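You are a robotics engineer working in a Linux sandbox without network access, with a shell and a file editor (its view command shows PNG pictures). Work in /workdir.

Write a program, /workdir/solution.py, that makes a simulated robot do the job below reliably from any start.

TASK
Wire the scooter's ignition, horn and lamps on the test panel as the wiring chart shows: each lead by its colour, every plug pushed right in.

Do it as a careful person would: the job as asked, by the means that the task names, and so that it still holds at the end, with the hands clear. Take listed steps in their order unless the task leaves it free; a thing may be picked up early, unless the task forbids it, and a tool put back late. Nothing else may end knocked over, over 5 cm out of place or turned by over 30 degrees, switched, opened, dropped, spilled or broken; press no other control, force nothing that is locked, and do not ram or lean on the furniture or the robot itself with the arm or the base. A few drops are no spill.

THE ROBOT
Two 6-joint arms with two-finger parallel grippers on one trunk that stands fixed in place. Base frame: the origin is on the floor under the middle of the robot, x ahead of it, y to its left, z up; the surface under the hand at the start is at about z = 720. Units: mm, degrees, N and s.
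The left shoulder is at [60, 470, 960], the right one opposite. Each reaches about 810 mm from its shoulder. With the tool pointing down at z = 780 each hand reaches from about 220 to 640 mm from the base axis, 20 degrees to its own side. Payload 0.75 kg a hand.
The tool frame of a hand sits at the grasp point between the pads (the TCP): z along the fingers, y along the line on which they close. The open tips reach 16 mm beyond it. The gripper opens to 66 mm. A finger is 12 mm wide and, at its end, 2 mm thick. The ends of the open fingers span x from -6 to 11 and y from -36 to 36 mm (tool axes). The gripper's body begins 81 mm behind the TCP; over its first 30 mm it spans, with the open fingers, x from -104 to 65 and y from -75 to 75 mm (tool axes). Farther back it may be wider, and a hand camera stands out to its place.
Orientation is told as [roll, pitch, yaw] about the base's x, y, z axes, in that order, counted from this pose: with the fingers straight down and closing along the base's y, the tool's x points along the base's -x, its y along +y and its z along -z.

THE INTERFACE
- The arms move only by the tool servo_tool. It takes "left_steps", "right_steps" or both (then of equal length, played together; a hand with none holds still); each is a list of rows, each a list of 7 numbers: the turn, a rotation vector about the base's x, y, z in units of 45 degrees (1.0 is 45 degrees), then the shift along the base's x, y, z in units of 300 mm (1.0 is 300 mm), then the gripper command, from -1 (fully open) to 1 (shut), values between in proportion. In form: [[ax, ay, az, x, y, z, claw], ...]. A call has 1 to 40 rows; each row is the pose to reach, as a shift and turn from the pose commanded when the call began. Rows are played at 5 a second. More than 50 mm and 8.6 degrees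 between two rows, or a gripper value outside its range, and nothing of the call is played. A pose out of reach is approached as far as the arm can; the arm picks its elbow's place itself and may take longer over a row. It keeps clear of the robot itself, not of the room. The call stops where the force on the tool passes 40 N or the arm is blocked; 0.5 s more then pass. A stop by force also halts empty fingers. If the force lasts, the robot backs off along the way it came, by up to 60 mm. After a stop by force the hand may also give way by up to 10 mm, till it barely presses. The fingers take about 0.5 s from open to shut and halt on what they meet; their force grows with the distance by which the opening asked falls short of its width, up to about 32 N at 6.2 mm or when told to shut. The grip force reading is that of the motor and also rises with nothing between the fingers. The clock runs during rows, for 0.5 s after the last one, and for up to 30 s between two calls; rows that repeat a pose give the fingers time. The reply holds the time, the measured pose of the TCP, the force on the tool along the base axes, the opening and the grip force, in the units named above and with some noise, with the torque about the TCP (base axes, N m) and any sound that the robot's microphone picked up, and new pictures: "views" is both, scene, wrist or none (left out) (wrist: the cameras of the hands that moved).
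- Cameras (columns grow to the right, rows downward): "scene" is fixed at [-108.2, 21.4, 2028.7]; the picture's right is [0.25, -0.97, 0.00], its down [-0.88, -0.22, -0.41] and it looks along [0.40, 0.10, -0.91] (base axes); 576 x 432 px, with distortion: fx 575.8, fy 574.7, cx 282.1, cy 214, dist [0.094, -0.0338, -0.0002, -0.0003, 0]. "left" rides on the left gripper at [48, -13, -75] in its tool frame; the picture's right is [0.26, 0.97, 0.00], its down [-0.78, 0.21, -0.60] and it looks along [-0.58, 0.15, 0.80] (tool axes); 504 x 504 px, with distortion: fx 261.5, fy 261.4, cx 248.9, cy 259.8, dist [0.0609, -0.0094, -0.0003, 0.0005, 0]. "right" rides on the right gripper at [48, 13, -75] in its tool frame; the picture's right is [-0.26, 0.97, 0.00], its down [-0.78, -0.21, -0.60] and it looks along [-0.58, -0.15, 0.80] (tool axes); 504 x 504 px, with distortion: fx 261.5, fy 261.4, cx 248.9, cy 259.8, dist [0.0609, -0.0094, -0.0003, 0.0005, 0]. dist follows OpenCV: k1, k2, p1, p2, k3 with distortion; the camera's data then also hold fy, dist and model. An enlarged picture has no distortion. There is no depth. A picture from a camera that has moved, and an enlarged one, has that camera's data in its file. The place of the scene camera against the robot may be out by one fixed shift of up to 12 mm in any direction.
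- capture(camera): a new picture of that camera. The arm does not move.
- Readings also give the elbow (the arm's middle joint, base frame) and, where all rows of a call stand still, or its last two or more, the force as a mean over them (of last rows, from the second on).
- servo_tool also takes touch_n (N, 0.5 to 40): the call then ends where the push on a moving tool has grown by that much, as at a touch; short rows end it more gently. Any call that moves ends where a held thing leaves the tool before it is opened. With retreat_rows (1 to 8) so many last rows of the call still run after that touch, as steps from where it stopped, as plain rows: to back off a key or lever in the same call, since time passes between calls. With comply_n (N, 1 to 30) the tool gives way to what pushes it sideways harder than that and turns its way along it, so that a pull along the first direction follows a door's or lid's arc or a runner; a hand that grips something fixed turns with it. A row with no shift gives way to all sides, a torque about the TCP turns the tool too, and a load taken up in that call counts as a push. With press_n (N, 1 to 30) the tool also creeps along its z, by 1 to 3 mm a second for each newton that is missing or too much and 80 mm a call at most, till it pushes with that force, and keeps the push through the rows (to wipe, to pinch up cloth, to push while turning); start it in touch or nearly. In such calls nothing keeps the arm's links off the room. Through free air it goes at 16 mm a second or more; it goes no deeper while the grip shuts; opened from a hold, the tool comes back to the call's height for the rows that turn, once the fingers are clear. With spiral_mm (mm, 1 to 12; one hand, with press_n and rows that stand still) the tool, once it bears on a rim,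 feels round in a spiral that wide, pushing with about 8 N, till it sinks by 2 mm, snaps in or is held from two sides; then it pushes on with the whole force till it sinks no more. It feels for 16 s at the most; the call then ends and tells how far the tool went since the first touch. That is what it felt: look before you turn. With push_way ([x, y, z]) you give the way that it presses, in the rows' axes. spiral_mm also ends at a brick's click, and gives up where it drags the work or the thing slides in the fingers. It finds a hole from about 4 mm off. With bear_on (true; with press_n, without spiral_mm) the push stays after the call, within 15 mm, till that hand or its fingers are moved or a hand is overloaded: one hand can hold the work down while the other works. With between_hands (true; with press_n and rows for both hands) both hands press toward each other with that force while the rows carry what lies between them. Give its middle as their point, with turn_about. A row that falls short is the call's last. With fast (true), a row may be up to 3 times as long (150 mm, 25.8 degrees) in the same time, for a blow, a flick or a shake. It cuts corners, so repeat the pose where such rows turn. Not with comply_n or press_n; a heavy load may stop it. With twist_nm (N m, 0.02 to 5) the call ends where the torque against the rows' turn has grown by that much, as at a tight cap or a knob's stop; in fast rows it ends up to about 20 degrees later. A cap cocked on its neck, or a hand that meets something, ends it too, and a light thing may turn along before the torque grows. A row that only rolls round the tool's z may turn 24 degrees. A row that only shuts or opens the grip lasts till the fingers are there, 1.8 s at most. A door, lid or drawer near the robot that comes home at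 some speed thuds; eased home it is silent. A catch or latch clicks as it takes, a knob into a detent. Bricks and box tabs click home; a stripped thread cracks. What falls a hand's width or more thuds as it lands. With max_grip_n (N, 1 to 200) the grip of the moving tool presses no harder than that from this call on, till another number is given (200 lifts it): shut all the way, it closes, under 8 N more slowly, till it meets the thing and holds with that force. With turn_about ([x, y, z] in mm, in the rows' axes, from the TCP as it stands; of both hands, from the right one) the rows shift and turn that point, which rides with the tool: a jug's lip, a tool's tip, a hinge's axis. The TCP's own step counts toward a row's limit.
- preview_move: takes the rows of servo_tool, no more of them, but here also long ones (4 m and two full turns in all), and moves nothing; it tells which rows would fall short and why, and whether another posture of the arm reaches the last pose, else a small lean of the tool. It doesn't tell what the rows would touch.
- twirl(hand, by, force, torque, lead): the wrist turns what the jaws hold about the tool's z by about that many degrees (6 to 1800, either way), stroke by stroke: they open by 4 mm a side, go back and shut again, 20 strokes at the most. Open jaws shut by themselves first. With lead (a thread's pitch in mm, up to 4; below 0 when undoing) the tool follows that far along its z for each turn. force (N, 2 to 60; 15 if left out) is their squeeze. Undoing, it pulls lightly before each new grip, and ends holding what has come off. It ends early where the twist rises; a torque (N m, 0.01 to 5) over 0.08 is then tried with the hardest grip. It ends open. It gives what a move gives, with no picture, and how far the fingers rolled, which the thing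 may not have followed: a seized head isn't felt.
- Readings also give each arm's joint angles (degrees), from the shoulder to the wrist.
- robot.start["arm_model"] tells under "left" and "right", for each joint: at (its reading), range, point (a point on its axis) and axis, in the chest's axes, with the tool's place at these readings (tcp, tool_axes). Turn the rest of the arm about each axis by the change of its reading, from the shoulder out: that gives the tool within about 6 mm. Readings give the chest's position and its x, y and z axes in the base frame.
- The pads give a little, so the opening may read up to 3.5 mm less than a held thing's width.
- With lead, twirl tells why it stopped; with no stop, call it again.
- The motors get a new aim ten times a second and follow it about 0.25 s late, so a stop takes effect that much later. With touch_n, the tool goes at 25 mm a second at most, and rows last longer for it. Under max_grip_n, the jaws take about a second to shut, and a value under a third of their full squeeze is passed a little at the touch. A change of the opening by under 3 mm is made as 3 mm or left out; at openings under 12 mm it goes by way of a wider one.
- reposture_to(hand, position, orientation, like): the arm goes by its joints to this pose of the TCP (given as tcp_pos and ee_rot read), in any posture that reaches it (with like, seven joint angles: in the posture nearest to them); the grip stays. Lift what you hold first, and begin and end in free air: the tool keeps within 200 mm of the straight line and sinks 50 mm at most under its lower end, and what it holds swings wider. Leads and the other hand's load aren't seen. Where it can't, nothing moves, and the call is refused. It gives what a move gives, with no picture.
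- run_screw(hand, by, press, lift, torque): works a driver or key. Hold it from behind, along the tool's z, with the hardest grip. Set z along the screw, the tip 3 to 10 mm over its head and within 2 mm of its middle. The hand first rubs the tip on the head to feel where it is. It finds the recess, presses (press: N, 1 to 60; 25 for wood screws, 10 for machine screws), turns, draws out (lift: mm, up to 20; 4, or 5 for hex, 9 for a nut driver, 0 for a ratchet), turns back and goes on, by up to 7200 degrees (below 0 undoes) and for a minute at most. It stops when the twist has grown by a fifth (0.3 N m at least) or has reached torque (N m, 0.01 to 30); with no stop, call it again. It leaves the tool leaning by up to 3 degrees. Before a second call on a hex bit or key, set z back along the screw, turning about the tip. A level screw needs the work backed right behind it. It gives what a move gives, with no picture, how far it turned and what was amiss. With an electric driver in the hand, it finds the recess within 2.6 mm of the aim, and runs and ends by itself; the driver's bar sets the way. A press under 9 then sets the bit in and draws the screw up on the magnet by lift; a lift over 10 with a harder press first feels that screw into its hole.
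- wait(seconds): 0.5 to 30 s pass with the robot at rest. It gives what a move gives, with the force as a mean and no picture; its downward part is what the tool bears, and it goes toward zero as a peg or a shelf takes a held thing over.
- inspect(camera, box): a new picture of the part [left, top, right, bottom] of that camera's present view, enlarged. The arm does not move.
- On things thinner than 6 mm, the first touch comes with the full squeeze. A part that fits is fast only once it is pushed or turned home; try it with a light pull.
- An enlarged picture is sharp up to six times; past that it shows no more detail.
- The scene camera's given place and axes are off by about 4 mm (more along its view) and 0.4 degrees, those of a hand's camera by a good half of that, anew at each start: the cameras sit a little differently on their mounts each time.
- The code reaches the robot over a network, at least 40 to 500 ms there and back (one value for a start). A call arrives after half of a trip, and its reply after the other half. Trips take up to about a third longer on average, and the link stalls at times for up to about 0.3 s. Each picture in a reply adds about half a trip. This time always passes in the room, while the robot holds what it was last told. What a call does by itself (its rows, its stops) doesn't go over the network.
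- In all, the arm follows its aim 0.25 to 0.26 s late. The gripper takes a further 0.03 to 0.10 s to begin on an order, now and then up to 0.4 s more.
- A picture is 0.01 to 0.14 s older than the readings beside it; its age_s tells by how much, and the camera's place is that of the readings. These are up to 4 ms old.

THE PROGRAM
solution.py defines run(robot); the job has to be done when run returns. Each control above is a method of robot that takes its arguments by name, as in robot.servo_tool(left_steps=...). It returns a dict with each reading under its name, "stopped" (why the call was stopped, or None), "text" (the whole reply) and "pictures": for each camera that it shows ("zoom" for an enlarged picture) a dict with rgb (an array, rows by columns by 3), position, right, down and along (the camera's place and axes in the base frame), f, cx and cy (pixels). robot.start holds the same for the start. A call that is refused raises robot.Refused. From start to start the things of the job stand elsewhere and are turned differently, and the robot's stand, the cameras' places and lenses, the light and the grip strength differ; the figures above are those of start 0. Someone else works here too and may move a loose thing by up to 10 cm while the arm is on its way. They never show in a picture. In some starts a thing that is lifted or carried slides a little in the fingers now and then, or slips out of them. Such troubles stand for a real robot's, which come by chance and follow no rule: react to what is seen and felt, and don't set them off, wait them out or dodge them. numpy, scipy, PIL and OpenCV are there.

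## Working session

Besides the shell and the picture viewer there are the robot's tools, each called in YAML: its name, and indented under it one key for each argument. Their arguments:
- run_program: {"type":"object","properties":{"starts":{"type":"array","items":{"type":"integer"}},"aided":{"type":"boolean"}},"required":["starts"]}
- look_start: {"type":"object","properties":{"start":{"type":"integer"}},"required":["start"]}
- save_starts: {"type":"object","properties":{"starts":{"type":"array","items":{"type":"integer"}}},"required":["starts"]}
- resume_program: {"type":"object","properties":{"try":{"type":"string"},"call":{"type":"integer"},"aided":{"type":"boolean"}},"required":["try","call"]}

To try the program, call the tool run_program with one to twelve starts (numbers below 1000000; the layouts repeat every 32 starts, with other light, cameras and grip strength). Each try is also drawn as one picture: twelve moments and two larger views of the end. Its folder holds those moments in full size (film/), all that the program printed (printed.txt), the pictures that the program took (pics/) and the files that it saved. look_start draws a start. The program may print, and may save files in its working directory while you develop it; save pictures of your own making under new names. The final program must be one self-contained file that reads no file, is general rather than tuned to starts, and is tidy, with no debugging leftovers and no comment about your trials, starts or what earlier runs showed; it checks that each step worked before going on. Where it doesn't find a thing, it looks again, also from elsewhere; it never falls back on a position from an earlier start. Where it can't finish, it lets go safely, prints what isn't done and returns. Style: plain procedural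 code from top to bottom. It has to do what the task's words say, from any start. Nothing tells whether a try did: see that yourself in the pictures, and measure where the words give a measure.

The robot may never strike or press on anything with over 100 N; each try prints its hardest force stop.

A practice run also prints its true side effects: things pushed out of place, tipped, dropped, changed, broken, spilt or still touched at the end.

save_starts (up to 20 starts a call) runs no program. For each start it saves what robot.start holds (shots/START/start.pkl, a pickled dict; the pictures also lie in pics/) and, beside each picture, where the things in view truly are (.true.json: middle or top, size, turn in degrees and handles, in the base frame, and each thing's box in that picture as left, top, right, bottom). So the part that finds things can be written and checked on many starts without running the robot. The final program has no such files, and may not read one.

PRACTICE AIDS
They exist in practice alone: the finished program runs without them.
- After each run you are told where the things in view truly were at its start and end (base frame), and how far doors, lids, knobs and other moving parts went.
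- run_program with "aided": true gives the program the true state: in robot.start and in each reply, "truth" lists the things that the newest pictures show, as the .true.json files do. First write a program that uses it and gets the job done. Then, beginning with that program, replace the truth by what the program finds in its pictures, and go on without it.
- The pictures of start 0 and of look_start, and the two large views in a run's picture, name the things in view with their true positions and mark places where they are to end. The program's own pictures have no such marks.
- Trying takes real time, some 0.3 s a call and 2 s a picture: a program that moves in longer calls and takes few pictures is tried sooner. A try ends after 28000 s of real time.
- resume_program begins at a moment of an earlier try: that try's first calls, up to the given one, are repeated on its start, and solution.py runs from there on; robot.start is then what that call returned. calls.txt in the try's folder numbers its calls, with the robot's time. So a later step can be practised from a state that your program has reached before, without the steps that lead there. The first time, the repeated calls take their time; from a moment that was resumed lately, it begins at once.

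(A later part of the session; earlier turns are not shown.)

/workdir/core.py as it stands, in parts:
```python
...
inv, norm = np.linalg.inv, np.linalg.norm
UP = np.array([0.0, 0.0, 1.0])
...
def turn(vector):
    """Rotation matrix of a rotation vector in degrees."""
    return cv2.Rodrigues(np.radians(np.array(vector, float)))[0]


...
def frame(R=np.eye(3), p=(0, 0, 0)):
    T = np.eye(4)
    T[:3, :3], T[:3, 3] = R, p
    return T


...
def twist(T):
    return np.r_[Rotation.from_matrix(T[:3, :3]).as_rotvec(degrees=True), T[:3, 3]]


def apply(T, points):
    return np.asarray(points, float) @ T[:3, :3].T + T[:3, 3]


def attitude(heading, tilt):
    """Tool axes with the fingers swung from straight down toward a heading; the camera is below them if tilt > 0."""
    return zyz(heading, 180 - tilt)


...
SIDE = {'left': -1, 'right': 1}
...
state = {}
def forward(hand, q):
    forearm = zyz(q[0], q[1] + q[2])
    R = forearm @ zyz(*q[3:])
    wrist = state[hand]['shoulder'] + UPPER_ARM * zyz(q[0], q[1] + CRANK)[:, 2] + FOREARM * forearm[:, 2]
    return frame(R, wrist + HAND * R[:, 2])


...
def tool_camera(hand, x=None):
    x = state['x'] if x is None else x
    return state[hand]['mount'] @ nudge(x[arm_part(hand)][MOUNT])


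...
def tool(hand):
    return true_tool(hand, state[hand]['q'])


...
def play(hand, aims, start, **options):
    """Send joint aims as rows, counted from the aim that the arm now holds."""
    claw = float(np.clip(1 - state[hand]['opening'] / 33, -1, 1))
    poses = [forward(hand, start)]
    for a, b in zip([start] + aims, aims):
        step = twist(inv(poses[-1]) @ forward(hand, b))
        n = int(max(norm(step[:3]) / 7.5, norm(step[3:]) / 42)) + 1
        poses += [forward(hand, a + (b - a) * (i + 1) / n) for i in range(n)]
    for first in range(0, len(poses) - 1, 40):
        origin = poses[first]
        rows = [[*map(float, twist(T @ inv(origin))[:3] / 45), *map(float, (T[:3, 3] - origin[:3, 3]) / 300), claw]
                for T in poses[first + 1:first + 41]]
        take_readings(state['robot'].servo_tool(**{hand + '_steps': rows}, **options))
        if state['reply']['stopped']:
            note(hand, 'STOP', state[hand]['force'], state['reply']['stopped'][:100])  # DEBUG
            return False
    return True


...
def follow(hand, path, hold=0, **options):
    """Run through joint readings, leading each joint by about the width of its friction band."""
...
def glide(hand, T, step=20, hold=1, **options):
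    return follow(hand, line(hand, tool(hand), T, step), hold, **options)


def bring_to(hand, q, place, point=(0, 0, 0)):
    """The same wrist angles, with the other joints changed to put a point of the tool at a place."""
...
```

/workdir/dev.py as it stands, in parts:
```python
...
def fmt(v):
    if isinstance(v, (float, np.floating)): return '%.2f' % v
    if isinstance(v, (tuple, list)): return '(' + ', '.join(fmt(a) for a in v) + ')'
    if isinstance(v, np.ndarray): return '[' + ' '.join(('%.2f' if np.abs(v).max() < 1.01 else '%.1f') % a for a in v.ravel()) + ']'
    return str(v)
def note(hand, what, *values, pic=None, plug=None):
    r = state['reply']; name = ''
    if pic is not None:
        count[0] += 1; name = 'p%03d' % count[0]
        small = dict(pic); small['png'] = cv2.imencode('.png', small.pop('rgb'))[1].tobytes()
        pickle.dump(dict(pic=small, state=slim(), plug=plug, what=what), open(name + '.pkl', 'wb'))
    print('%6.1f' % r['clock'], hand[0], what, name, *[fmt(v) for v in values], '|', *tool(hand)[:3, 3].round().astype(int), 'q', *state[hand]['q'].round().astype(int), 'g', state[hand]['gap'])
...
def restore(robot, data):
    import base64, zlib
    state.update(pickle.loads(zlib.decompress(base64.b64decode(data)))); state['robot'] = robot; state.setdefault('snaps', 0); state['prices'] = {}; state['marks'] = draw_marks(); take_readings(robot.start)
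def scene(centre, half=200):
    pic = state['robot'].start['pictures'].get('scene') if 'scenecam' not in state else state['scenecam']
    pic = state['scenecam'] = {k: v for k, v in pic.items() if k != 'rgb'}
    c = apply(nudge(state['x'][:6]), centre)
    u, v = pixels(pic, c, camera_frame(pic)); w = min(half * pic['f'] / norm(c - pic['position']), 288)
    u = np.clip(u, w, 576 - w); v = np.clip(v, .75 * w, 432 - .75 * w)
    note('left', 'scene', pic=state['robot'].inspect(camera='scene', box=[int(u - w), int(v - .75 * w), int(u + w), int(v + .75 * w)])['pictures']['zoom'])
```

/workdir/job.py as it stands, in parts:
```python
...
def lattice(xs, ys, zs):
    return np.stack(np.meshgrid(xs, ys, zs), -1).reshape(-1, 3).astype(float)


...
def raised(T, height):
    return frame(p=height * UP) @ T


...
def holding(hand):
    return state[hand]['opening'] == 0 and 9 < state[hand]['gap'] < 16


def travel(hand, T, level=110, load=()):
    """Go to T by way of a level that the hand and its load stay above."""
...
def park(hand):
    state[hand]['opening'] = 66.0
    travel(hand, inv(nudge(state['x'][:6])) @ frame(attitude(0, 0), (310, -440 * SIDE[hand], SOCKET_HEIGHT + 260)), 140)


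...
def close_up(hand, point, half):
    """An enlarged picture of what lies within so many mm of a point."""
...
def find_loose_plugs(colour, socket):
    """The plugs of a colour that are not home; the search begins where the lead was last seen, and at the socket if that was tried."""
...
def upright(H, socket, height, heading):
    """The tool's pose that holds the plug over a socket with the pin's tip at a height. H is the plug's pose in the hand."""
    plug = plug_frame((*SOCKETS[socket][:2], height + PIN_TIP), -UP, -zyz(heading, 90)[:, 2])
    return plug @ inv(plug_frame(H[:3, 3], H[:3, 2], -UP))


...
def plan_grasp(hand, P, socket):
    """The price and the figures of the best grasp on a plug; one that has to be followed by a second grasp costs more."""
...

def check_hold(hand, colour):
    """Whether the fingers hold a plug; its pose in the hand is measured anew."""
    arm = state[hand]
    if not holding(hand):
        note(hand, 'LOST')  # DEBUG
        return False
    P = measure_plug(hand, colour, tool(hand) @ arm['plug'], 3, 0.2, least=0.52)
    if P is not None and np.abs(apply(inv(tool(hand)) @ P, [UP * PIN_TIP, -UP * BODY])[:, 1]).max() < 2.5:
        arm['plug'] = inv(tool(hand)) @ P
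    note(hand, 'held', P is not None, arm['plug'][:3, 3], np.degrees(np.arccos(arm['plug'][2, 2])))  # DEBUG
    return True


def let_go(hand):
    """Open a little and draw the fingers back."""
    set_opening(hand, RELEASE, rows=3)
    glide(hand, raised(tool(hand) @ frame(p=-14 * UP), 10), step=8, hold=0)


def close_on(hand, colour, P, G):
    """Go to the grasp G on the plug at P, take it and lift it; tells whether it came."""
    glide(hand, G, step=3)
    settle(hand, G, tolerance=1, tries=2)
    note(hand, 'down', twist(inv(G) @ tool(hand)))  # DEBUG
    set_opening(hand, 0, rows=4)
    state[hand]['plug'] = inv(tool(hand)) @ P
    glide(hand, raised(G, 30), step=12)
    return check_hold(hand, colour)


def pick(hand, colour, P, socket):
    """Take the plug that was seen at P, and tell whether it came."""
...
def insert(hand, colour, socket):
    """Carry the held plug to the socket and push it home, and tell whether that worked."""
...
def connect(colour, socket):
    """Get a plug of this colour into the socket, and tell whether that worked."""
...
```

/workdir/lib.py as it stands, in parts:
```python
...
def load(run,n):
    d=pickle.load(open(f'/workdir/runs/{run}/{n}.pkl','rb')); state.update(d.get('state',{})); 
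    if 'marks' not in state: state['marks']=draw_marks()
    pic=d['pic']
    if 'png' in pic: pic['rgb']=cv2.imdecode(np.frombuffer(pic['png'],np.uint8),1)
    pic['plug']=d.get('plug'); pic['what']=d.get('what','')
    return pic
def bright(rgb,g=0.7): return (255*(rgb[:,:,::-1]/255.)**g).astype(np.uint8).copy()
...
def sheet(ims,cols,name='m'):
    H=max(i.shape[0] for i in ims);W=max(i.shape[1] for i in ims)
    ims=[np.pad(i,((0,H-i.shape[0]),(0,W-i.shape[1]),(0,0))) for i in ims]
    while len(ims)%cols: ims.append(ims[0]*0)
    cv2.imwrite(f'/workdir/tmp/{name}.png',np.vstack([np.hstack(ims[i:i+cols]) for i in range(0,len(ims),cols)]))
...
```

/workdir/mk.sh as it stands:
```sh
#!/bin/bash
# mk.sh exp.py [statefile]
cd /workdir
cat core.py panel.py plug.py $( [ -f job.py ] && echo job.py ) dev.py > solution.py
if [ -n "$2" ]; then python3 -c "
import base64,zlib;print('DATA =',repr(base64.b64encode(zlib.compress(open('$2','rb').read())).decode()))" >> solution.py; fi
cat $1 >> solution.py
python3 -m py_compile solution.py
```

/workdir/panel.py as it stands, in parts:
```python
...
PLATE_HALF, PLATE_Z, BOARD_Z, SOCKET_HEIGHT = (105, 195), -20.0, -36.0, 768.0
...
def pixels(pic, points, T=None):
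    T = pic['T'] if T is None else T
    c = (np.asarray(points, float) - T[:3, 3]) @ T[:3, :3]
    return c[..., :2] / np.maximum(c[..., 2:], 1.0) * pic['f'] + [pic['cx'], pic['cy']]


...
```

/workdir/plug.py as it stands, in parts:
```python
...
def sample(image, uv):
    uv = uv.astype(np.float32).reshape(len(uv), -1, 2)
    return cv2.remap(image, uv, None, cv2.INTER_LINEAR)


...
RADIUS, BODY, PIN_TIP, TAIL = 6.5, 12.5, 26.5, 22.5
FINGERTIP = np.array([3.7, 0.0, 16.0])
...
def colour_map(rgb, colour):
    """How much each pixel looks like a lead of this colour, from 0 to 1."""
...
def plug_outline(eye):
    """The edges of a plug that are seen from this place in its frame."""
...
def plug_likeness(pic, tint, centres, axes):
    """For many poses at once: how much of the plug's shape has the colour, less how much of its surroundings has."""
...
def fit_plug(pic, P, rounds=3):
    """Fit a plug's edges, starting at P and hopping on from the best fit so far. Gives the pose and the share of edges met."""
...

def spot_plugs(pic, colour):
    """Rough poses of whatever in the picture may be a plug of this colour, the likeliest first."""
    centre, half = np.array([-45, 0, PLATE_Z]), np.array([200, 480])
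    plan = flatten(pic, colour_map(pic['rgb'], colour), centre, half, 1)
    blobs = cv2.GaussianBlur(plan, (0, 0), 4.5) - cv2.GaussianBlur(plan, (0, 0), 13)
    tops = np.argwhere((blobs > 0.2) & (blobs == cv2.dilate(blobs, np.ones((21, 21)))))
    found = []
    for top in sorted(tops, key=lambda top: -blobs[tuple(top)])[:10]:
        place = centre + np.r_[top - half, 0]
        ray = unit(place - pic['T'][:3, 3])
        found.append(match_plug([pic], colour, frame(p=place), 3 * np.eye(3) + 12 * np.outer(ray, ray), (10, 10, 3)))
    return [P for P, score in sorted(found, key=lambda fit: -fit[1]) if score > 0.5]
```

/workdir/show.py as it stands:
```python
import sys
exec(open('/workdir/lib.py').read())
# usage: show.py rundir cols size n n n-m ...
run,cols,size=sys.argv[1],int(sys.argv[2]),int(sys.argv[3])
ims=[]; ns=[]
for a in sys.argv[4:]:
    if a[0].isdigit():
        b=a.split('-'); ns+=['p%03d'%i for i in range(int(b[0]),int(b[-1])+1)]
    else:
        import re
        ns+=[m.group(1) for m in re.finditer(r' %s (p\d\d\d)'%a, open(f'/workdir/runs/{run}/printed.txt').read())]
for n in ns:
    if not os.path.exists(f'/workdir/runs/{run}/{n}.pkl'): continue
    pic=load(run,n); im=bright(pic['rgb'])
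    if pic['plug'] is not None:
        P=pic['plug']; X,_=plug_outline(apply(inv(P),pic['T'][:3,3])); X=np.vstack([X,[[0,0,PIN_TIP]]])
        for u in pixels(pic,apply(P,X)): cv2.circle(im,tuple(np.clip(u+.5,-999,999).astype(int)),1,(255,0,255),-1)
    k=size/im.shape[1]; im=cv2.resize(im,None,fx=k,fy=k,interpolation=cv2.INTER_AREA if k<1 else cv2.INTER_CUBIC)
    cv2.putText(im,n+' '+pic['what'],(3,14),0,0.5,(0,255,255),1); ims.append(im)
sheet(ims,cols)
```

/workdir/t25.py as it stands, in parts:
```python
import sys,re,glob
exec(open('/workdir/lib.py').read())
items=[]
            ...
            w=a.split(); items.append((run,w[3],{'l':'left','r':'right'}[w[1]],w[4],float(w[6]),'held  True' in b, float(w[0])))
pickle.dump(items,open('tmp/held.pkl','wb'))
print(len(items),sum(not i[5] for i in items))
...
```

View /workdir/tmp/m.png

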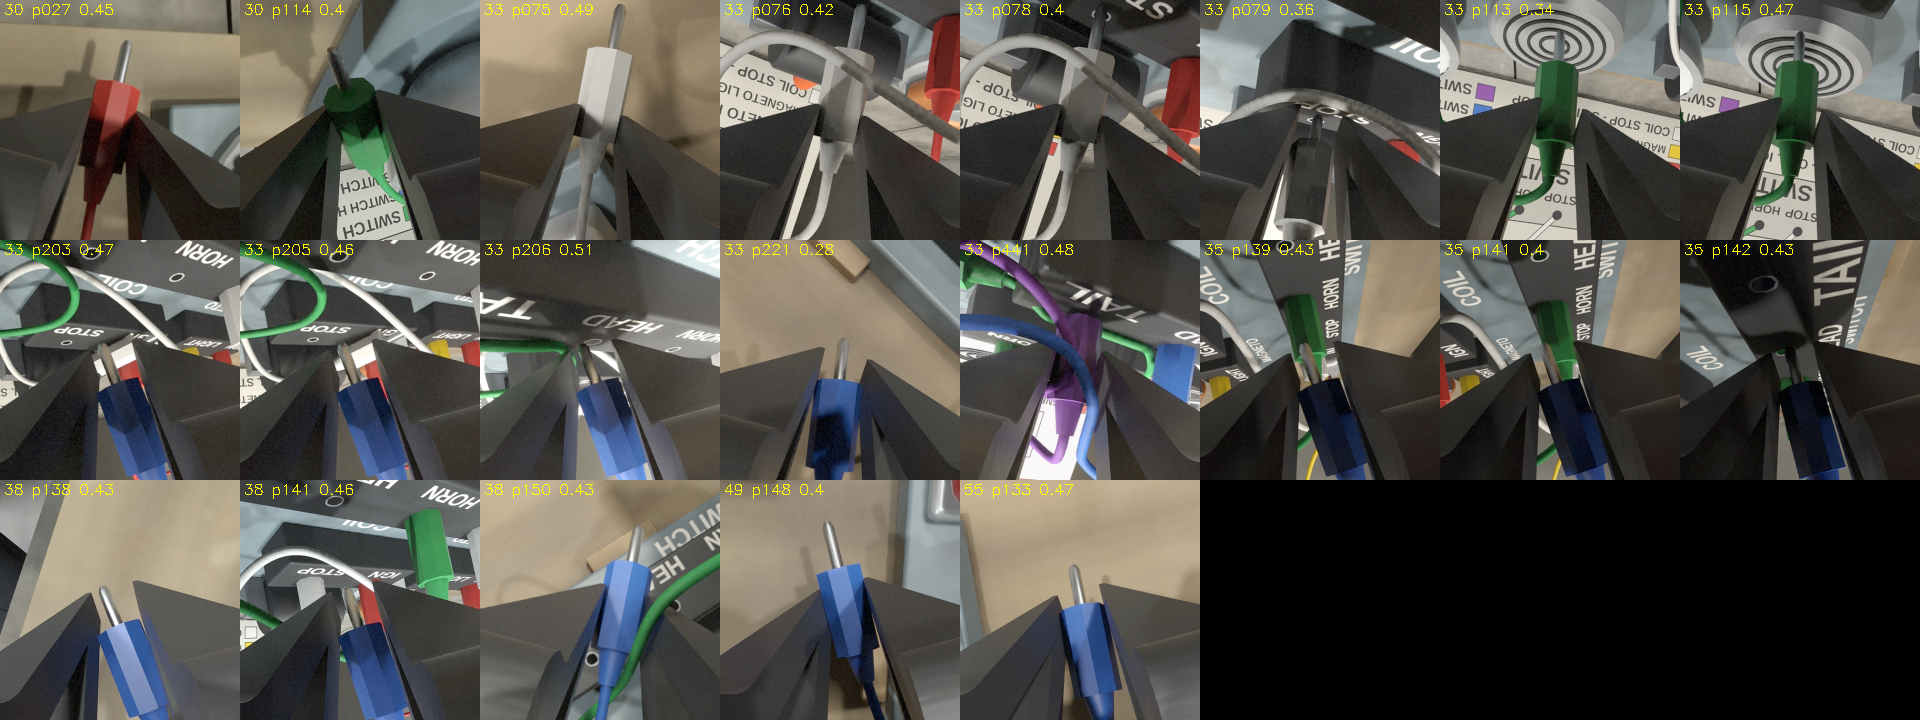

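```bash
cd /workdir && cp job.py job_v3.py && cp plug.py plug_v3.py && cp core.py core_v3.py && python3 - <<'E'
s=open('plug.py').read()
new='''def search_fingers(pic, colour):
    """The likeliest poses of a plug anywhere between the fingers. The picture's pose and these are in the tool's frame."""
    scale = pic['f'] / norm(FINGERTIP - pic['T'][:3, 3])
    image = cv2.GaussianBlur(np.sqrt(pic['rgb'].astype(np.float32)), (0, 0), 0.35 * scale)
    slopes = [cv2.Sobel(image, -1, *order, scale=scale / 8) for order in ((1, 0), (0, 1))]
    tint = cv2.GaussianBlur(colour_map(pic['rgb'], colour), (0, 0), 0.8 * scale)
    shifts, found = lattice(np.arange(-5, 16, 2), [-0.9, 0, 0.9], np.arange(-24, 18, 1)), []
    for angle in range(10, 150, 7):
        P = frame(turn([0, angle, 0]), FINGERTIP)
        points, ways = plug_outline(apply(inv(P), pic['T'][:3, 3]))
        along = pixels(pic, apply(P, points + ways)) - pixels(pic, apply(P, points))
        along /= norm(along, axis=1)[:, None] + 1e-9
        du, dv = (sample(slope, pixels(pic, apply(P, shifts[:, None] + points))) for slope in slopes)
        strength = norm(du * along[:, 1:] - dv * along[:, :1], axis=2)
        clear = strength / (strength + norm(du * along[:, :1] + dv * along[:, 1:], axis=2) + 0.4)
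        lengthwise = np.abs(ways[:, 2]) > 0.5
        centres = apply(P, shifts)
        score = clear[:, lengthwise].mean(1) + 0.5 * clear[:, ~lengthwise].mean(1)
        score += 0.2 * plug_likeness(pic, tint, centres, np.tile(P[:3, 2], (len(shifts), 1)))
        found.append((score.max(), frame(P[:3, :3], centres[score.argmax()])))
    return [P for _, P in sorted(found, key=lambda fit: -fit[0])[:4]]


def spot_plugs('''
s=s.replace('def spot_plugs(',new)
open('plug.py','w').write(s)
E
cat > t26.py <<'E'
import sys,re,glob,time
exec(open('/workdir/lib.py').read())
items=pickle.load(open('tmp/held.pkl','rb'))
sel=[i for i in items if not i[5]] if sys.argv[1]=='bad' else [i for i in items if i[5]][int(sys.argv[2])::int(sys.argv[3])]
ims=[]
for run,n,hand,col,share,ok,t in sel:
    pic=load(run,n); old=inv(tool(hand))@pic['plug']; pic['T']=tool_camera(hand)
    t0=time.time(); cands=search_fingers(pic,col); t1=time.time()
    fits=[fit_plug(pic,c,0) for c in cands]; t2=time.time()
    k=int(np.argmax([f[1] for f in fits])); P,sh=fits[k]
    d=apply(P,PIN_TIP*UP)-apply(old,PIN_TIP*UP)
    line_=f"{run} {n} {col} old {share} new {sh:.2f} k{k} {fmt(P[:3,3])} {fmt(P[:3,2])} dtip {fmt(d)} {[round(f[1],2) for f in fits]} t {t1-t0:.1f} {t2-t1:.1f}"
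    if not ok or norm(d)>1.5 or sh<0.6:
        print(line_)
        im=bright(pic['rgb'],0.6)
        X,_=plug_outline(apply(inv(P),pic['T'][:3,3])); X=np.vstack([X,[[0,0,PIN_TIP]]])
        for u in pixels(pic,apply(P,X)): cv2.circle(im,tuple(np.clip(u+.5,-999,999).astype(int)),2,(255,0,255),-1)
        im=cv2.resize(im,(280,280),interpolation=cv2.INTER_AREA); cv2.putText(im,f'{run[-2:]} {n} {sh:.2f}',(3,14),0,0.5,(0,255,255),1); ims.append(im)
sheet(ims,7)
E
python3 t26.py bad
```

```text
027_start30 p027 red old 0.45 new 0.71 k2 [2.0 0.2 13.8] [0.84 0.01 0.55] dtip [-5.5 -1.2 9.3] [0.71, 0.71, 0.71, 0.71] t 0.5 0.4
027_start30 p114 green old 0.4 new 0.38 k2 [-16.6 -0.4 22.5] [0.89 -0.02 -0.45] dtip [-19.2 -1.0 5.5] [0, 0, 0.38, 0] t 0.5 0.1
028_start33 p075 white old 0.49 new 0.77 k0 [11.0 -0.3 19.3] [0.88 -0.03 0.47] dtip [0.7 -0.7 -5.8] [0.77, 0.77, 0.77, 0.44] t 0.5 0.3
028_start33 p076 white old 0.42 new 0.61 k1 [11.0 -0.3 19.2] [0.89 -0.02 0.47] dtip [4.6 -0.3 -5.4] [0, 0.61, 0, 0.39] t 0.5 0.2
028_start33 p078 white old 0.4 new 0.40 k3 [-17.8 -1.3 7.7] [0.99 0.03 -0.17] dtip [-20.3 0.3 -26.5] [0.36, 0.36, 0.3, 0.4] t 0.4 0.2
028_start33 p079 white old 0.36 new 0.79 k0 [-8.5 -0.2 0.6] [0.43 0.03 0.90] dtip [-19.6 0.4 -7.9] [0.79, 0, 0.79, 0.36] t 0.4 0.2
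028_start33 p113 green old 0.34 new 0.45 k2 [5.0 -1.5 24.7] [0.29 -0.03 0.96] dtip [-2.2 -0.8 22.2] [0, 0, 0.45, 0.44] t 0.4 0.1
028_start33 p115 green old 0.47 new 0.38 k3 [6.3 -1.5 22.6] [0.21 -0.04 0.98] dtip [-4.4 -0.2 -1.3] [0, 0, 0.35, 0.38] t 0.4 0.2
028_start33 p203 blue old 0.47 new 0.40 k3 [-15.2 2.4 -1.0] [0.98 0.03 -0.19] dtip [10.2 6.0 -26.9] [0, 0, 0.36, 0.4] t 0.4 0.2
028_start33 p205 blue old 0.46 new 0.45 k1 [-6.1 1.1 6.8] [0.92 -0.01 -0.40] dtip [29.0 6.4 -35.2] [0, 0.45, 0.34, 0] t 0.5 0.2
028_start33 p206 blue old 0.51 new 0.44 k2 [-3.6 1.0 5.7] [0.91 0.00 -0.41] dtip [21.2 4.0 -26.9] [0, 0, 0.44, 0.44] t 0.4 0.2
028_start33 p221 blue old 0.28 new 0.52 k3 [-9.9 1.2 5.0] [0.53 -0.02 0.85] dtip [17.2 2.1 -20.7] [0, 0, 0.38, 0.52] t 0.4 0.2
028_start33 p441 purple old 0.48 new 0.44 k1 [-15.8 -1.4 10.4] [0.98 0.03 -0.20] dtip [-12.6 0.3 -27.8] [0.39, 0.44, 0.41, 0.36] t 0.4 0.2
028_start35 p139 blue old 0.43 new 0.40 k0 [0.5 0.6 5.6] [0.90 0.01 -0.44] dtip [15.0 2.7 -49.1] [0.4, 0.33, 0.39, 0.37] t 0.4 0.2
028_start35 p141 blue old 0.4 new 0.38 k3 [-1.1 0.7 6.3] [0.87 0.02 -0.49] dtip [12.6 3.5 -53.4] [0.33, 0.34, 0.33, 0.38] t 0.4 0.2
028_start35 p142 blue old 0.43 new 0.56 k1 [-8.5 1.0 0.6] [0.91 -0.04 0.42] dtip [-3.6 0.9 -11.0] [0.56, 0.56, 0.43, 0.56] t 0.4 0.2
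028_start38 p138 blue old 0.43 new 0.51 k2 [-13.2 1.3 3.6] [1.00 -0.06 0.04] dtip [16.9 3.4 -21.9] [0.41, 0.39, 0.51, 0.39] t 0.4 0.2
028_start38 p141 blue old 0.46 new 0.53 k3 [-10.2 1.2 2.6] [0.94 -0.08 0.34] dtip [17.3 1.2 -7.9] [0.42, 0.45, 0.38, 0.53] t 0.4 0.2
028_start38 p150 blue old 0.43 new 0.68 k0 [2.7 -0.1 14.8] [0.78 -0.00 0.63] dtip [8.0 -2.3 -9.9] [0.68, 0.64, 0.39, 0.63] t 0.4 0.2
028_start49 p148 blue old 0.4 new 0.87 k3 [0.9 0.0 13.0] [0.89 -0.02 0.45] dtip [19.9 3.8 -14.8] [0.8, 0.87, 0.85, 0.87] t 0.4 0.2
028_start55 p133 blue old 0.47 new 0.86 k0 [-5.8 0.0 4.3] [0.77 -0.00 0.64] dtip [9.4 1.1 -7.2] [0.86, 0.86, 0.86, 0.86] t 0.4 0.2
```

View /workdir/tmp/m.png

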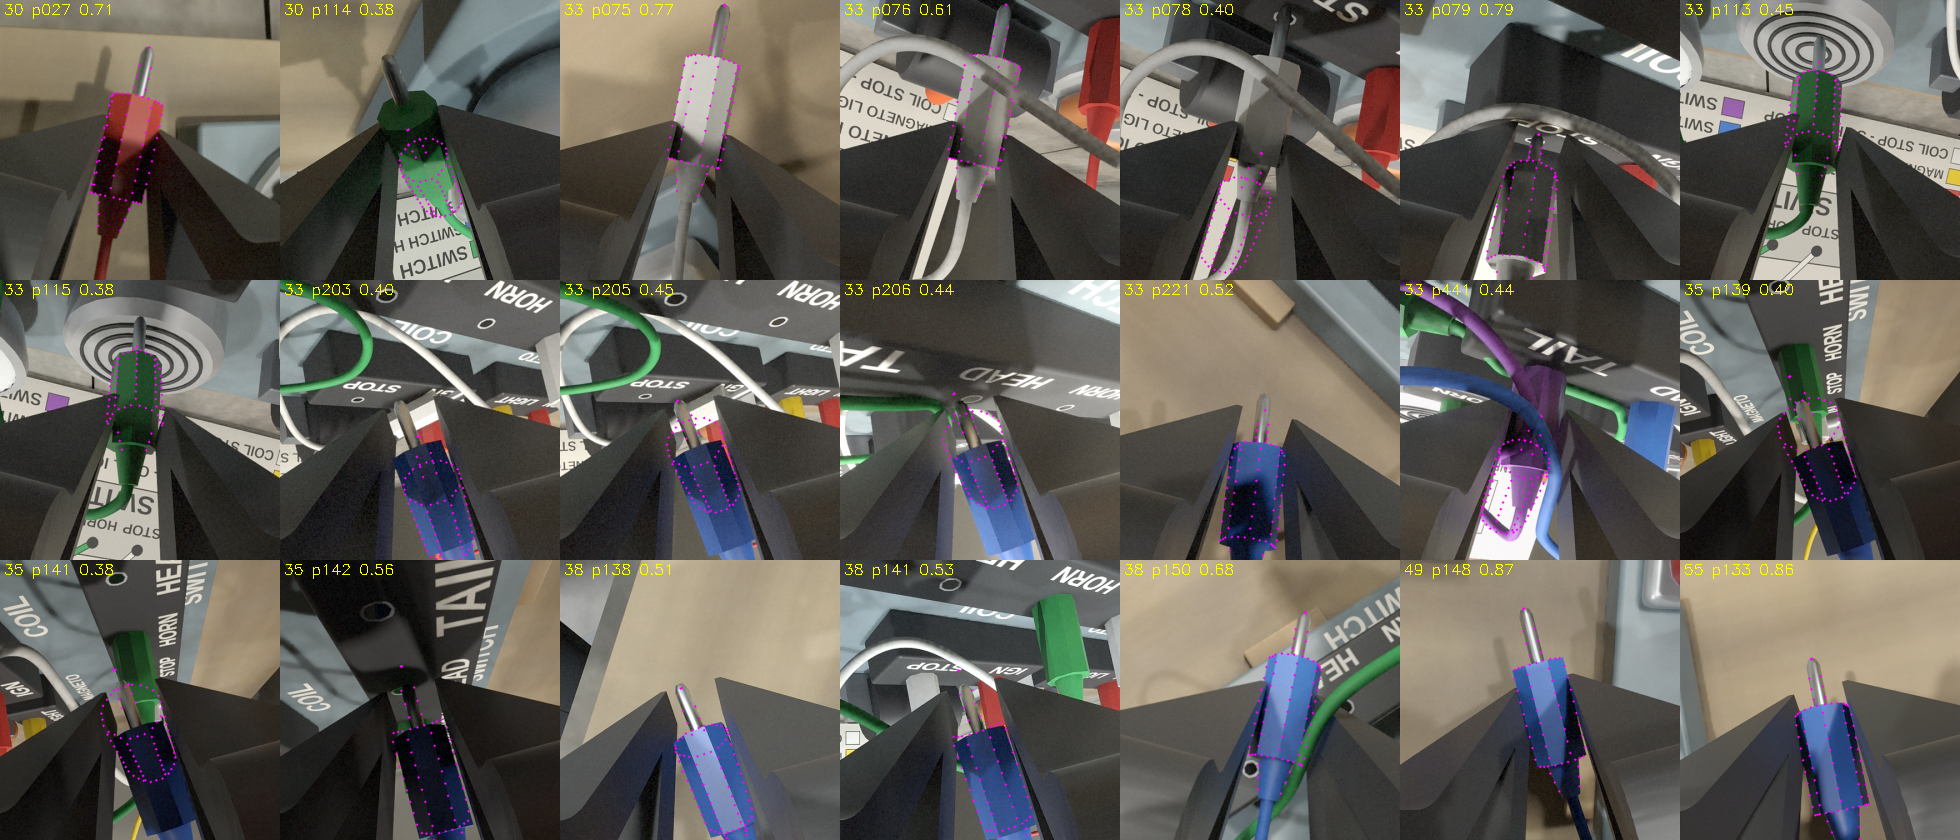

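```bash
cd /workdir && python3 - <<'E'
s=open('plug.py').read()
s=s.replace("""        lengthwise = np.abs(ways[:, 2]) > 0.5
        centres = apply(P, shifts)
        score = clear[:, lengthwise].mean(1) + 0.5 * clear[:, ~lengthwise].mean(1)
        score += 0.2 * plug_likeness(pic, tint, centres, np.tile(P[:3, 2], (len(shifts), 1)))
""","""        centres = apply(P, shifts)
        score = (clear - 0.25) @ length / 60 + 0.2 * plug_likeness(pic, tint, centres, np.tile(P[:3, 2], (len(shifts), 1)))
""").replace("""        along /= norm(along, axis=1)[:, None] + 1e-9
        du, dv""","""        length = norm(along, axis=1) / scale + 1e-9
        along /= scale * length[:, None]
        du, dv""").replace("range(10, 150, 7)","range(15, 115, 6)").replace("lattice(np.arange(-5, 16, 2), [-0.9, 0, 0.9], np.arange(-24, 18, 1))","lattice(np.arange(-7, 12, 2), [-0.7, 0, 0.7], np.arange(-22, 16, 0.8))")
open('plug.py','w').write(s)
E
python3 t26.py bad | cut -c1-150; cp tmp/m.png tmp/m1.png; python3 t26.py good 0 3 | cut -c1-150
```

```text
027_start30 p027 red old 0.45 new 0.71 k0 [2.0 0.2 13.8] [0.84 0.01 0.55] dtip [-5.5 -1.2 9.3] [0.71, 0.71, 0.71, 0.52] t 0.4 0.4
027_start30 p114 green old 0.4 new 0.70 k0 [0.3 0.2 12.9] [0.97 0.00 -0.26] dtip [-0.35 0.20 1.01] [0.7, 0.7, 0.42, 0.37] t 0.4 0.2
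028_start33 p075 white old 0.49 new 0.77 k1 [11.0 -0.3 19.3] [0.88 -0.03 0.47] dtip [0.7 -0.7 -5.8] [0.77, 0.77, 0.77, 0.77] t 0.4 0.2
028_start33 p076 white old 0.42 new 0.62 k3 [11.0 -0.3 19.2] [0.89 -0.02 0.46] dtip [4.6 -0.3 -5.4] [0.61, 0.62, 0.61, 0.62] t 0.4 0.2
028_start33 p078 white old 0.4 new 0.41 k0 [-12.7 -1.2 7.3] [0.99 0.04 -0.10] dtip [-15.0 0.6 -25.0] [0.41, 0.39, 0.39, 0.32] t 0.4 0.2
028_start33 p079 white old 0.36 new 0.79 k1 [-8.6 -0.2 0.6] [0.43 0.03 0.90] dtip [-19.6 0.4 -7.9] [0.4, 0.79, 0.79, 0.29] t 0.4 0.2
028_start33 p113 green old 0.34 new 0.39 k2 [3.0 1.0 25.0] [0.70 0.01 0.72] dtip [6.4 2.6 16.2] [0.39, 0.37, 0.39, 0.29] t 0.4 0.2
028_start33 p115 green old 0.47 new 0.39 k3 [6.5 -0.8 19.8] [0.41 0.00 0.91] dtip [1.3 1.6 -5.9] [0.34, 0.36, 0.35, 0.39] t 0.4 0.2
028_start33 p203 blue old 0.47 new 0.50 k1 [-12.9 1.3 3.1] [0.99 -0.07 0.11] dtip [12.8 2.4 -14.9] [0.48, 0.5, 0.5, 0.45] t 0.4 0.2
028_start33 p205 blue old 0.46 new 0.70 k2 [-10.6 1.9 0.3] [0.76 -0.17 0.62] dtip [20.3 3.0 -14.6] [0.43, 0.47, 0.7, 0.38] t 0.4 0.2
028_start33 p206 blue old 0.51 new 0.40 k3 [-4.5 1.0 6.1] [0.90 0.00 -0.44] dtip [19.9 4.1 -27.2] [0.38, 0.26, 0.36, 0.4] t 0.4 0.2
028_start33 p221 blue old 0.28 new 0.38 k3 [-15.4 -0.6 15.1] [0.99 0.03 -0.15] dtip [24.0 1.7 -37.1] [0.31, 0.35, 0.34, 0.38] t 0.4 0.2
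028_start33 p441 purple old 0.48 new 0.38 k2 [-18.8 -0.6 16.2] [0.95 0.01 -0.32] dtip [-16.3 0.5 -25.0] [0.37, 0.36, 0.38, 0.35] t 0.4 0.2
028_start35 p139 blue old 0.43 new 0.41 k2 [-0.2 0.7 13.1] [0.77 -0.02 0.64] dtip [11.0 2.1 -13.1] [0.37, 0.38, 0.41, 0.41] t 0.4 0.2
028_start35 p141 blue old 0.4 new 0.47 k0 [4.2 -1.5 29.1] [0.89 0.03 0.46] dtip [18.4 1.6 -5.3] [0.47, 0.32, 0.31, 0.33] t 0.4 0.2
028_start35 p142 blue old 0.43 new 0.85 k3 [-10.4 0.9 0.2] [0.69 -0.08 0.72] dtip [-11.3 -0.3 -3.4] [0.49, 0.56, 0.85, 0.85] t 0.4 0.2
028_start38 p138 blue old 0.43 new 0.52 k1 [-13.1 1.3 3.6] [1.00 -0.06 0.04] dtip [16.9 3.4 -21.9] [0.5, 0.52, 0.42, 0.5] t 0.4 0.2
028_start38 p141 blue old 0.46 new 0.74 k3 [-11.9 1.6 1.0] [0.76 -0.13 0.63] dtip [11.0 0.3 -1.8] [0.47, 0.44, 0.55, 0.74] t 0.4 0.2
028_start38 p150 blue old 0.43 new 0.68 k3 [2.7 -0.1 14.8] [0.78 -0.00 0.63] dtip [8.0 -2.3 -9.9] [0.68, 0.59, 0.37, 0.68] t 0.4 0.2
028_start49 p148 blue old 0.4 new 0.87 k0 [0.9 0.0 13.0] [0.89 -0.02 0.45] dtip [19.9 3.8 -14.8] [0.87, 0.8, 0.86, 0.86] t 0.4 0.2
028_start55 p133 blue old 0.47 new 0.86 k3 [-5.8 0.0 4.3] [0.77 -0.00 0.64] dtip [9.4 1.1 -7.2] [0.86, 0.86, 0.86, 0.86] t 0.4 0.2
027_start30 p069 white old 0.59 new 0.59 k2 [0.5 0.2 14.7] [0.81 -0.02 0.59] dtip [-2.6 0.6 4.8] [0.59, 0.57, 0.59, 0.58] t 0.4 0.4
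028_start33 p153 green old 0.65 new 0.60 k3 [2.7 -0.2 12.6] [0.89 -0.00 0.46] dtip [0.9 -0.4 -1.2] [0.51, 0.57, 0.57, 0.6] t 0.4 0.2
028_start35 p085 white old 0.67 new 0.39 k3 [5.1 -0.3 6.5] [0.73 0.00 0.68] dtip [0.7 0.2 -3.0] [0.32, 0.33, 0.33, 0.39] t 0.4 0.2
028_start35 p138 blue old 0.79 new 0.47 k3 [-10.7 1.2 3.0] [0.99 -0.07 0.13] dtip [5.9 1.9 -11.8] [0.42, 0.42, 0.38, 0.47] t 0.4 0.2
028_start38 p139 blue old 0.77 new 0.51 k3 [-13.3 1.2 3.8] [0.99 -0.07 0.10] dtip [4.4 2.1 -11.6] [0.45, 0.4, 0.41, 0.51] t 0.4 0.2
028_start45 p074 white old 0.66 new 0.38 k0 [-14.1 -0.5 10.4] [0.99 0.02 -0.17] dtip [-15.3 2.4 -25.7] [0.38, 0.31, 0.33, 0.33] t 0.4 0.2
```

View /workdir/tmp/m.png

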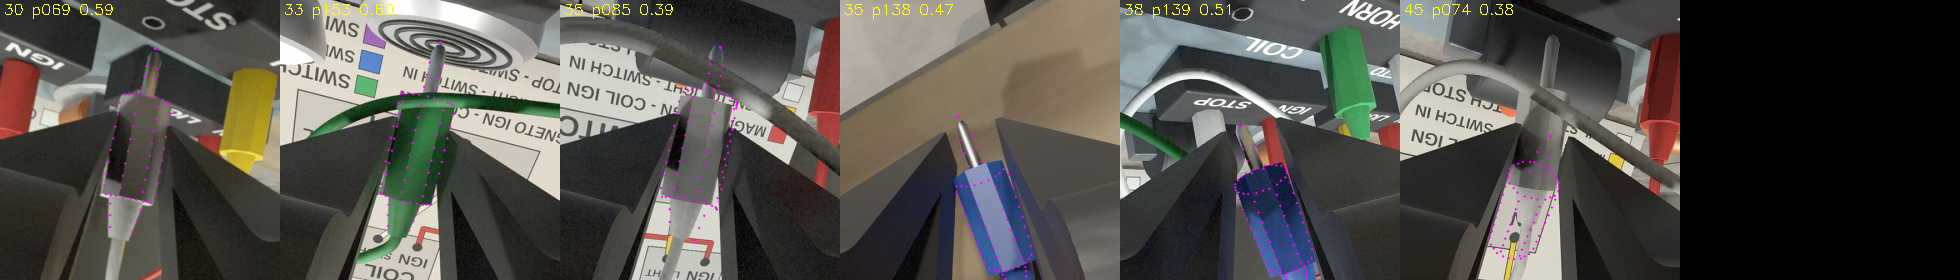

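```bash
cd /workdir && grep -B1 -E " short | checked SWITCH TAIL" runs/028_start33/printed.txt | awk '$1>1170 && $1<1700' | grep -v "^--" | cut -c1-100 | paste - - | awk '{print $1,$4,$5,$7,$8,$9,$10,$11,$12,$13, "...", $(NF-16),$(NF-15),$(NF-14),$(NF-13),$(NF-12),$(NF-11)}' | head -20;  python3 show.py 028_start33 5 380 $(grep -B1 -E " short " runs/028_start33/printed.txt | awk '$1>1170 && $1<1700' | grep " plug " | awk '{print substr($4,2)}' | sed -n '1p;2p;5p;6p;7p;8p;12p;13p;14p;16p')
```

```text
1177.4 p255 purple 0.69 [-67.8 -45.8 17.2] [0.01 0.02 -1.00] ... 1177.4 r short 4.67 | -96
1204.2 p256 purple 0.69 [-67.8 -46.4 15.3] [0.01 0.03 -1.00] ... 1204.2 r short 2.54 | -87
1231.0 p257 purple 0.67 [-68.1 -46.5 15.4] [0.03 0.03 -1.00] ... 1231.0 r short 2.71 | -88
1257.7 p258 purple 0.64 [-68.3 -46.0 15.2] [0.04 0.01 -1.00] ... 1257.7 r short 2.50 | -87
1282.4 p259 purple 0.64 [-68.0 -47.1 15.5] [0.01 0.03 -1.00] ... 1282.4 r short 2.96 | -91
1358.2 p281 purple 0.66 [-68.3 -45.8 15.7] [0.03 0.02 -1.00] ... 1358.2 l short 2.46 | -84
1382.0 p282 purple 0.69 [-67.6 -44.7 13.4] [0.02 0.02 -1.00] ... 1382.0 l short 0.56 | -77
1407.9 p283 purple 0.69 [-67.8 -44.9 13.4] [0.03 0.01 -1.00] ... 1407.9 l short 0.44 | -77
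1533.5 p354 red 0.63 [1.2 62.1 13.4] [0.02 0.00 -1.00] ... 1533.5 l short 0.93 | -20
1559.7 p355 red 0.50 [-1.1 61.7 18.3] [0.34 0.12 -0.93] ... 1559.7 l short None | -14
1585.8 p356 red 0.58 [0.6 62.3 11.3] [-0.05 -0.02 -1.00] ... 1585.8 l short -1.34 | -9
1591.8 p357 purple 0.66 [-68.3 -45.1 14.7] [0.03 -0.00 -1.00] ... 1591.8 l short 1.81 | -86
1617.8 p358 purple 0.60 [-67.6 -44.4 13.5] [0.02 -0.01 -1.00] ... 1617.8 l short 0.78 | -78
1643.5 p359 purple 0.60 [-68.5 -45.1 14.8] [0.04 0.01 -1.00] ... 1643.5 l short 1.57 | -79
1669.1 p360 purple 0.58 [-68.5 -44.9 14.2] [0.03 0.00 -1.00] ... 1669.1 l short 1.13 | -81
1695.3 p361 purple 0.61 [-68.1 -44.8 14.3] [0.03 0.00 -1.00] ... 1695.3 l short 1.47 | -83
```

View /workdir/tmp/m.png

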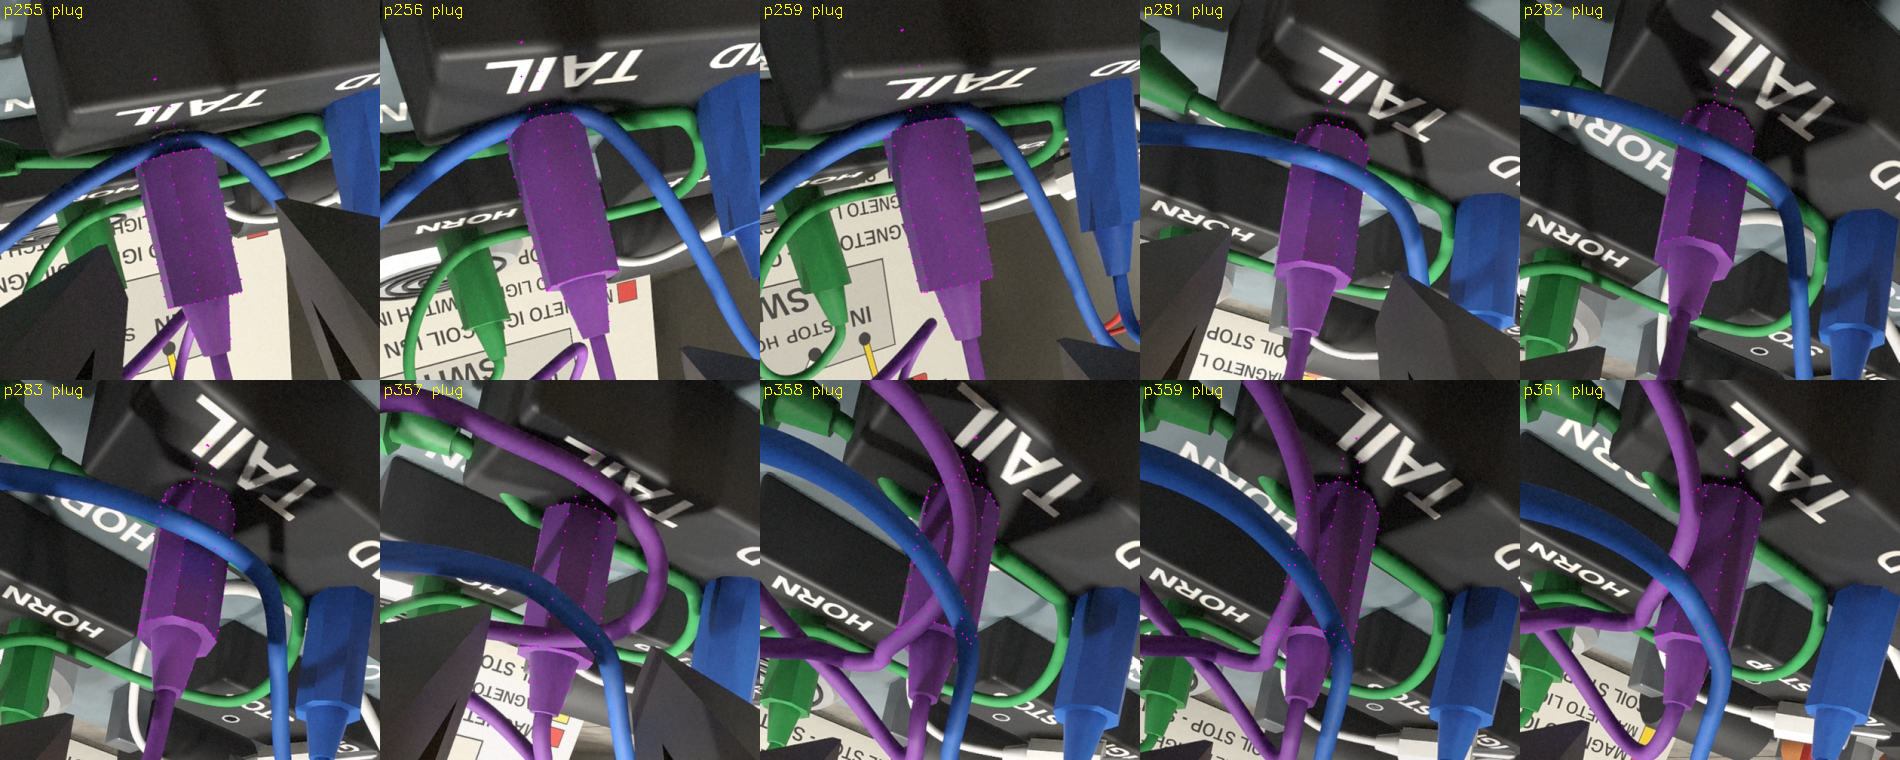

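```bash
cd /workdir && python3 - <<'E'
s=open('core.py').read()
old=s[s.index("    for a, b in zip([start] + aims, aims):"):s.index("    for first in range(0, len(poses) - 1, 40):")]
new='''    for a, b in zip([start] + aims, aims):
        for n in range(1, 200):
            part = [forward(hand, a + (b - a) * i / n) for i in range(n + 1)]
            steps = np.array([twist(inv(before) @ after) for before, after in zip(part, part[1:])])
            if norm(steps[:, :3], axis=1).max() < 7.5 and norm(steps[:, 3:], axis=1).max() < 42:
                break
        poses += part[1:]
'''
s=s.replace(old,new); open('core.py','w').write(s)
s=open('job.py').read()
old=s[s.index("def check_hold("):s.index("def let_go(")]
new='''def check_hold(hand, colour):
    """Whether the fingers hold a plug. Its pose in the hand is measured anew, and kept unless a clearer view has shown the same."""
    arm = state[hand]
    if not holding(hand):
        note(hand, 'LOST')  # DEBUG
        return False
    pic = dict(close_up(hand, apply(tool(hand), FINGERTIP), 42), T=tool_camera(hand))
    fits = [fit_plug(pic, arm['plug'], 0)]
    if fits[0][1] < 0.75:
        fits += [fit_plug(pic, H, 0) for H in search_fingers(pic, colour)]
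    H, share = max(fits, key=lambda fit: fit[1])
    before, now = (pixels(pic, apply(pose, [PIN_TIP * UP, -BODY * UP])) for pose in (arm['plug'], H))
    moved = norm(now - before, axis=1).max() * norm(H[:3, 3] - pic['T'][:3, 3]) / pic['f']
    if share > 0.56 and (moved > 0.7 or share > min(arm['clearness'], 0.75) - 0.05):
        arm['plug'], arm['clearness'] = H, share
    note(hand, 'held', share, moved, arm['plug'] is H, arm['plug'][:3, 3], np.degrees(np.arccos(arm['plug'][2, 2])), pic=pic, plug=H)  # DEBUG
    return True


'''
s=s.replace(old,new).replace("    state[hand]['plug'] = inv(tool(hand)) @ P\n    glide(hand, raised(G, 30), step=12)","    state[hand].update(plug=inv(tool(hand)) @ P, clearness=0)\n    glide(hand, raised(G, 30), step=12)")
open('job.py','w').write(s)
E
cat > e17.py <<'E'


def grab(colour, socket, near):
    state['last seen'][colour] = np.array([*near, BOARD_Z])
    plugs = find_loose_plugs(colour, socket)
    P = min(plugs, key=lambda P: norm(P[:2, 3] - near))
    price, hand = min((plan_grasp(hand, P, socket)[0], hand) for hand in SIDE)
    pick(hand, colour, P, socket)
    return hand

def watch(hand, target):
    pic = close_up(hand, np.array(target, float), 250); note(hand, 'watch', pic=pic)

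def run(robot):
    restore(robot, DATA)
    state['at work'] = 'left'
    hand = grab('green', 'HORN HORN', (60, -253))
    park('left')
    travel('left', frame(attitude(-90, 45), (-140, 250, 160)))
    def see():
        scene((-60, -130, 80), 300); watch('left', (-60, -150, 80))
    for z in (100, 200, 280):
        follow(hand, [bring_to(hand, state[hand]['q'], (*tool(hand)[:2, 3], h)) for h in np.linspace(tool(hand)[2, 3], z, 6)[1:]], hold=3)
        see()
    H = state[hand]['plug']
    T = upright(H, 'HORN HORN', 0, 40)
    for place in ((-160, -150, 280), (-170, -20, 260), (-170, -20, 180), (-165, -60, 120), (-150, -130, 80)):
        travel(hand, frame(T[:3, :3], place), -100)
        see()
    print('RESULT', insert(hand, 'green', 'HORN HORN')); state['seated']['HORN HORN'] = 'green'
    see()
    state['last seen']['green'] = np.array([-150, -20, BOARD_Z])
    print('RESULT', connect('green', 'SWITCH HORN'))
    park(state['at work'])
    scene((-20, 0, 30), 300)
E
grep dumped runs/028_start38/printed.txt | head -3; head -32 runs/028_start38/calls.txt | tail -8; ./mk.sh e17.py runs/028_start38/learnt.pkl
```

```text
dumped learnt at 48.2
dumped MAGNETO_IGN at 93.8
dumped COIL_IGN at 174.7
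25 51.4 s servo_tool
26 51.5 s inspect
27 51.7 s inspect
28 53.2 s inspect
29 59.9 s servo_tool
30 60.0 s inspect
31 61.7 s servo_tool
32 61.7 s inspect
```

```bash
cd /workdir && sed -n 22,25p runs/028_start38/calls.txt
```

```text
22 43.0 s inspect
23 48.2 s servo_tool
24 48.3 s inspect
25 51.4 s servo_tool
```

resume_program:
  try: "runs/028_start38"
  call: 24

```text
start 38: the program crashed; ended at 82 s after 18 calls; force stops 0; side effects: el green a is still touched; picture: runs/029_start38/film.png
truly, at the start (base frame, mm): red lead middle [530.0, 518.0, 735.0]; red plug middle [507.0, 434.0, 739.0], turned 1.0 degrees; red plug middle [555.0, 434.0, 739.0], turned 1.0 degrees; yellow lead middle [440.0, 517.0, 735.0]; yellow plug middle [417.0, 433.0, 739.0], turned 1.0 degrees; yellow plug middle [465.0, 433.0, 739.0], turned 1.0 degrees; white lead middle [349.0, 516.0, 735.0]; white plug middle [327.0, 432.0, 739.0], turned 1.0 degrees; white plug middle [375.0, 432.0, 739.0], turned 1.0 degrees; green lead middle [537.0, -150.0, 735.0]; green plug middle [512.0, -67.0, 739.0], turned 1.0 degrees; green plug middle [560.0, -66.0, 739.0], turned 1.0 degrees; blue lead middle [447.0, -151.0, 735.0]; blue plug middle [422.0, -68.0, 739.0], turned 1.0 degrees; blue plug middle [470.0, -68.0, 739.0], turned 1.0 degrees; purple lead middle [356.0, -152.0, 735.0]
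truly, at the end (base frame, mm): red lead middle [530.0, 518.0, 735.0]; red plug middle [507.0, 434.0, 739.0], turned 1.0 degrees; red plug middle [555.0, 434.0, 739.0], turned 1.0 degrees; yellow lead middle [440.0, 517.0, 735.0]; yellow plug middle [417.0, 433.0, 739.0], turned 1.0 degrees; yellow plug middle [465.0, 433.0, 739.0], turned 1.0 degrees; white lead middle [349.0, 516.0, 735.0]; white plug middle [327.0, 432.0, 739.0], turned 1.0 degrees; white plug middle [375.0, 432.0, 739.0], turned 1.0 degrees; green lead middle [528.0, -141.0, 795.0]; green plug middle [515.0, -64.0, 861.0], turned 20.0 degrees; green plug middle [566.0, -65.0, 741.0], turned 178.0 degrees; blue lead middle [447.0, -151.0, 735.0]; blue plug middle [422.0, -68.0, 739.0], turned 1.0 degrees; blue plug middle [470.0, -68.0, 739.0], turned 1.0 degrees; purple lead middle [356.0, -152.0, 735.0]
  55.1 r overlook p001 [60.0 -253.0 -36.0] 6 | 33 -281 131 q 42 37 66 -2 65 -2 g 65.9
  55.1 r plug p002 green 1.00 0.96 [61.4 -252.3 -28.8] [-0.00 1.00 0.00] | 33 -281 131 q 42 37 66 -2 65 -2 g 65.9
  55.1 r plug p003 green 1.00 0.89 [109.4 -252.3 -28.6] [-0.00 1.00 -0.00] | 33 -281 131 q 42 37 66 -2 65 -2 g 65.9
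  55.1 r grasp  7.72 (32, 50, 0, 0) [61.4 -252.3 -28.8] 90.17 | 33 -281 131 q 42 37 66 -2 65 -2 g 65.9
  64.8 r plug p004 green 0.93 0.90 [61.6 -252.1 -28.4] [-0.00 1.00 -0.01] | 57 -266 19 q 31 52 69 41 52 93 g 31.9
  66.6 r plug p005 green 0.84 0.89 [61.6 -252.0 -28.5] [-0.00 1.00 -0.00] | 61 -262 -11 q 31 56 69 48 48 85 g 31.9
  70.0 r down  [0.0 0.0 0.1 -0.7 0.0 1.0] | 62 -262 -21 q 31 57 68 49 47 84 g 31.9
  73.0 r held p006 0.85 0.72 True [4.2 0.2 12.4] 50.20 | 61 -262 11 q 31 53 69 47 49 87 g 12.6
Traceback (most recent call last):
  File "solution.py", line 1400, in run
    see()
    ~~~^^
  File "solution.py", line 1397, in see
    scene((-60, -130, 80), 300); watch('left', (-60, -150, 80))
    ~~~~~^^^^^^^^^^^^^^^^^^^^^^
  File "solution.py", line 1371, in scene
    pic = state['scenecam'] = {k: v for k, v in pic.items() if k != 'rgb'}
                                                ^^^^^^^^^
AttributeError: 'NoneType' object has no attribute 'items'
```

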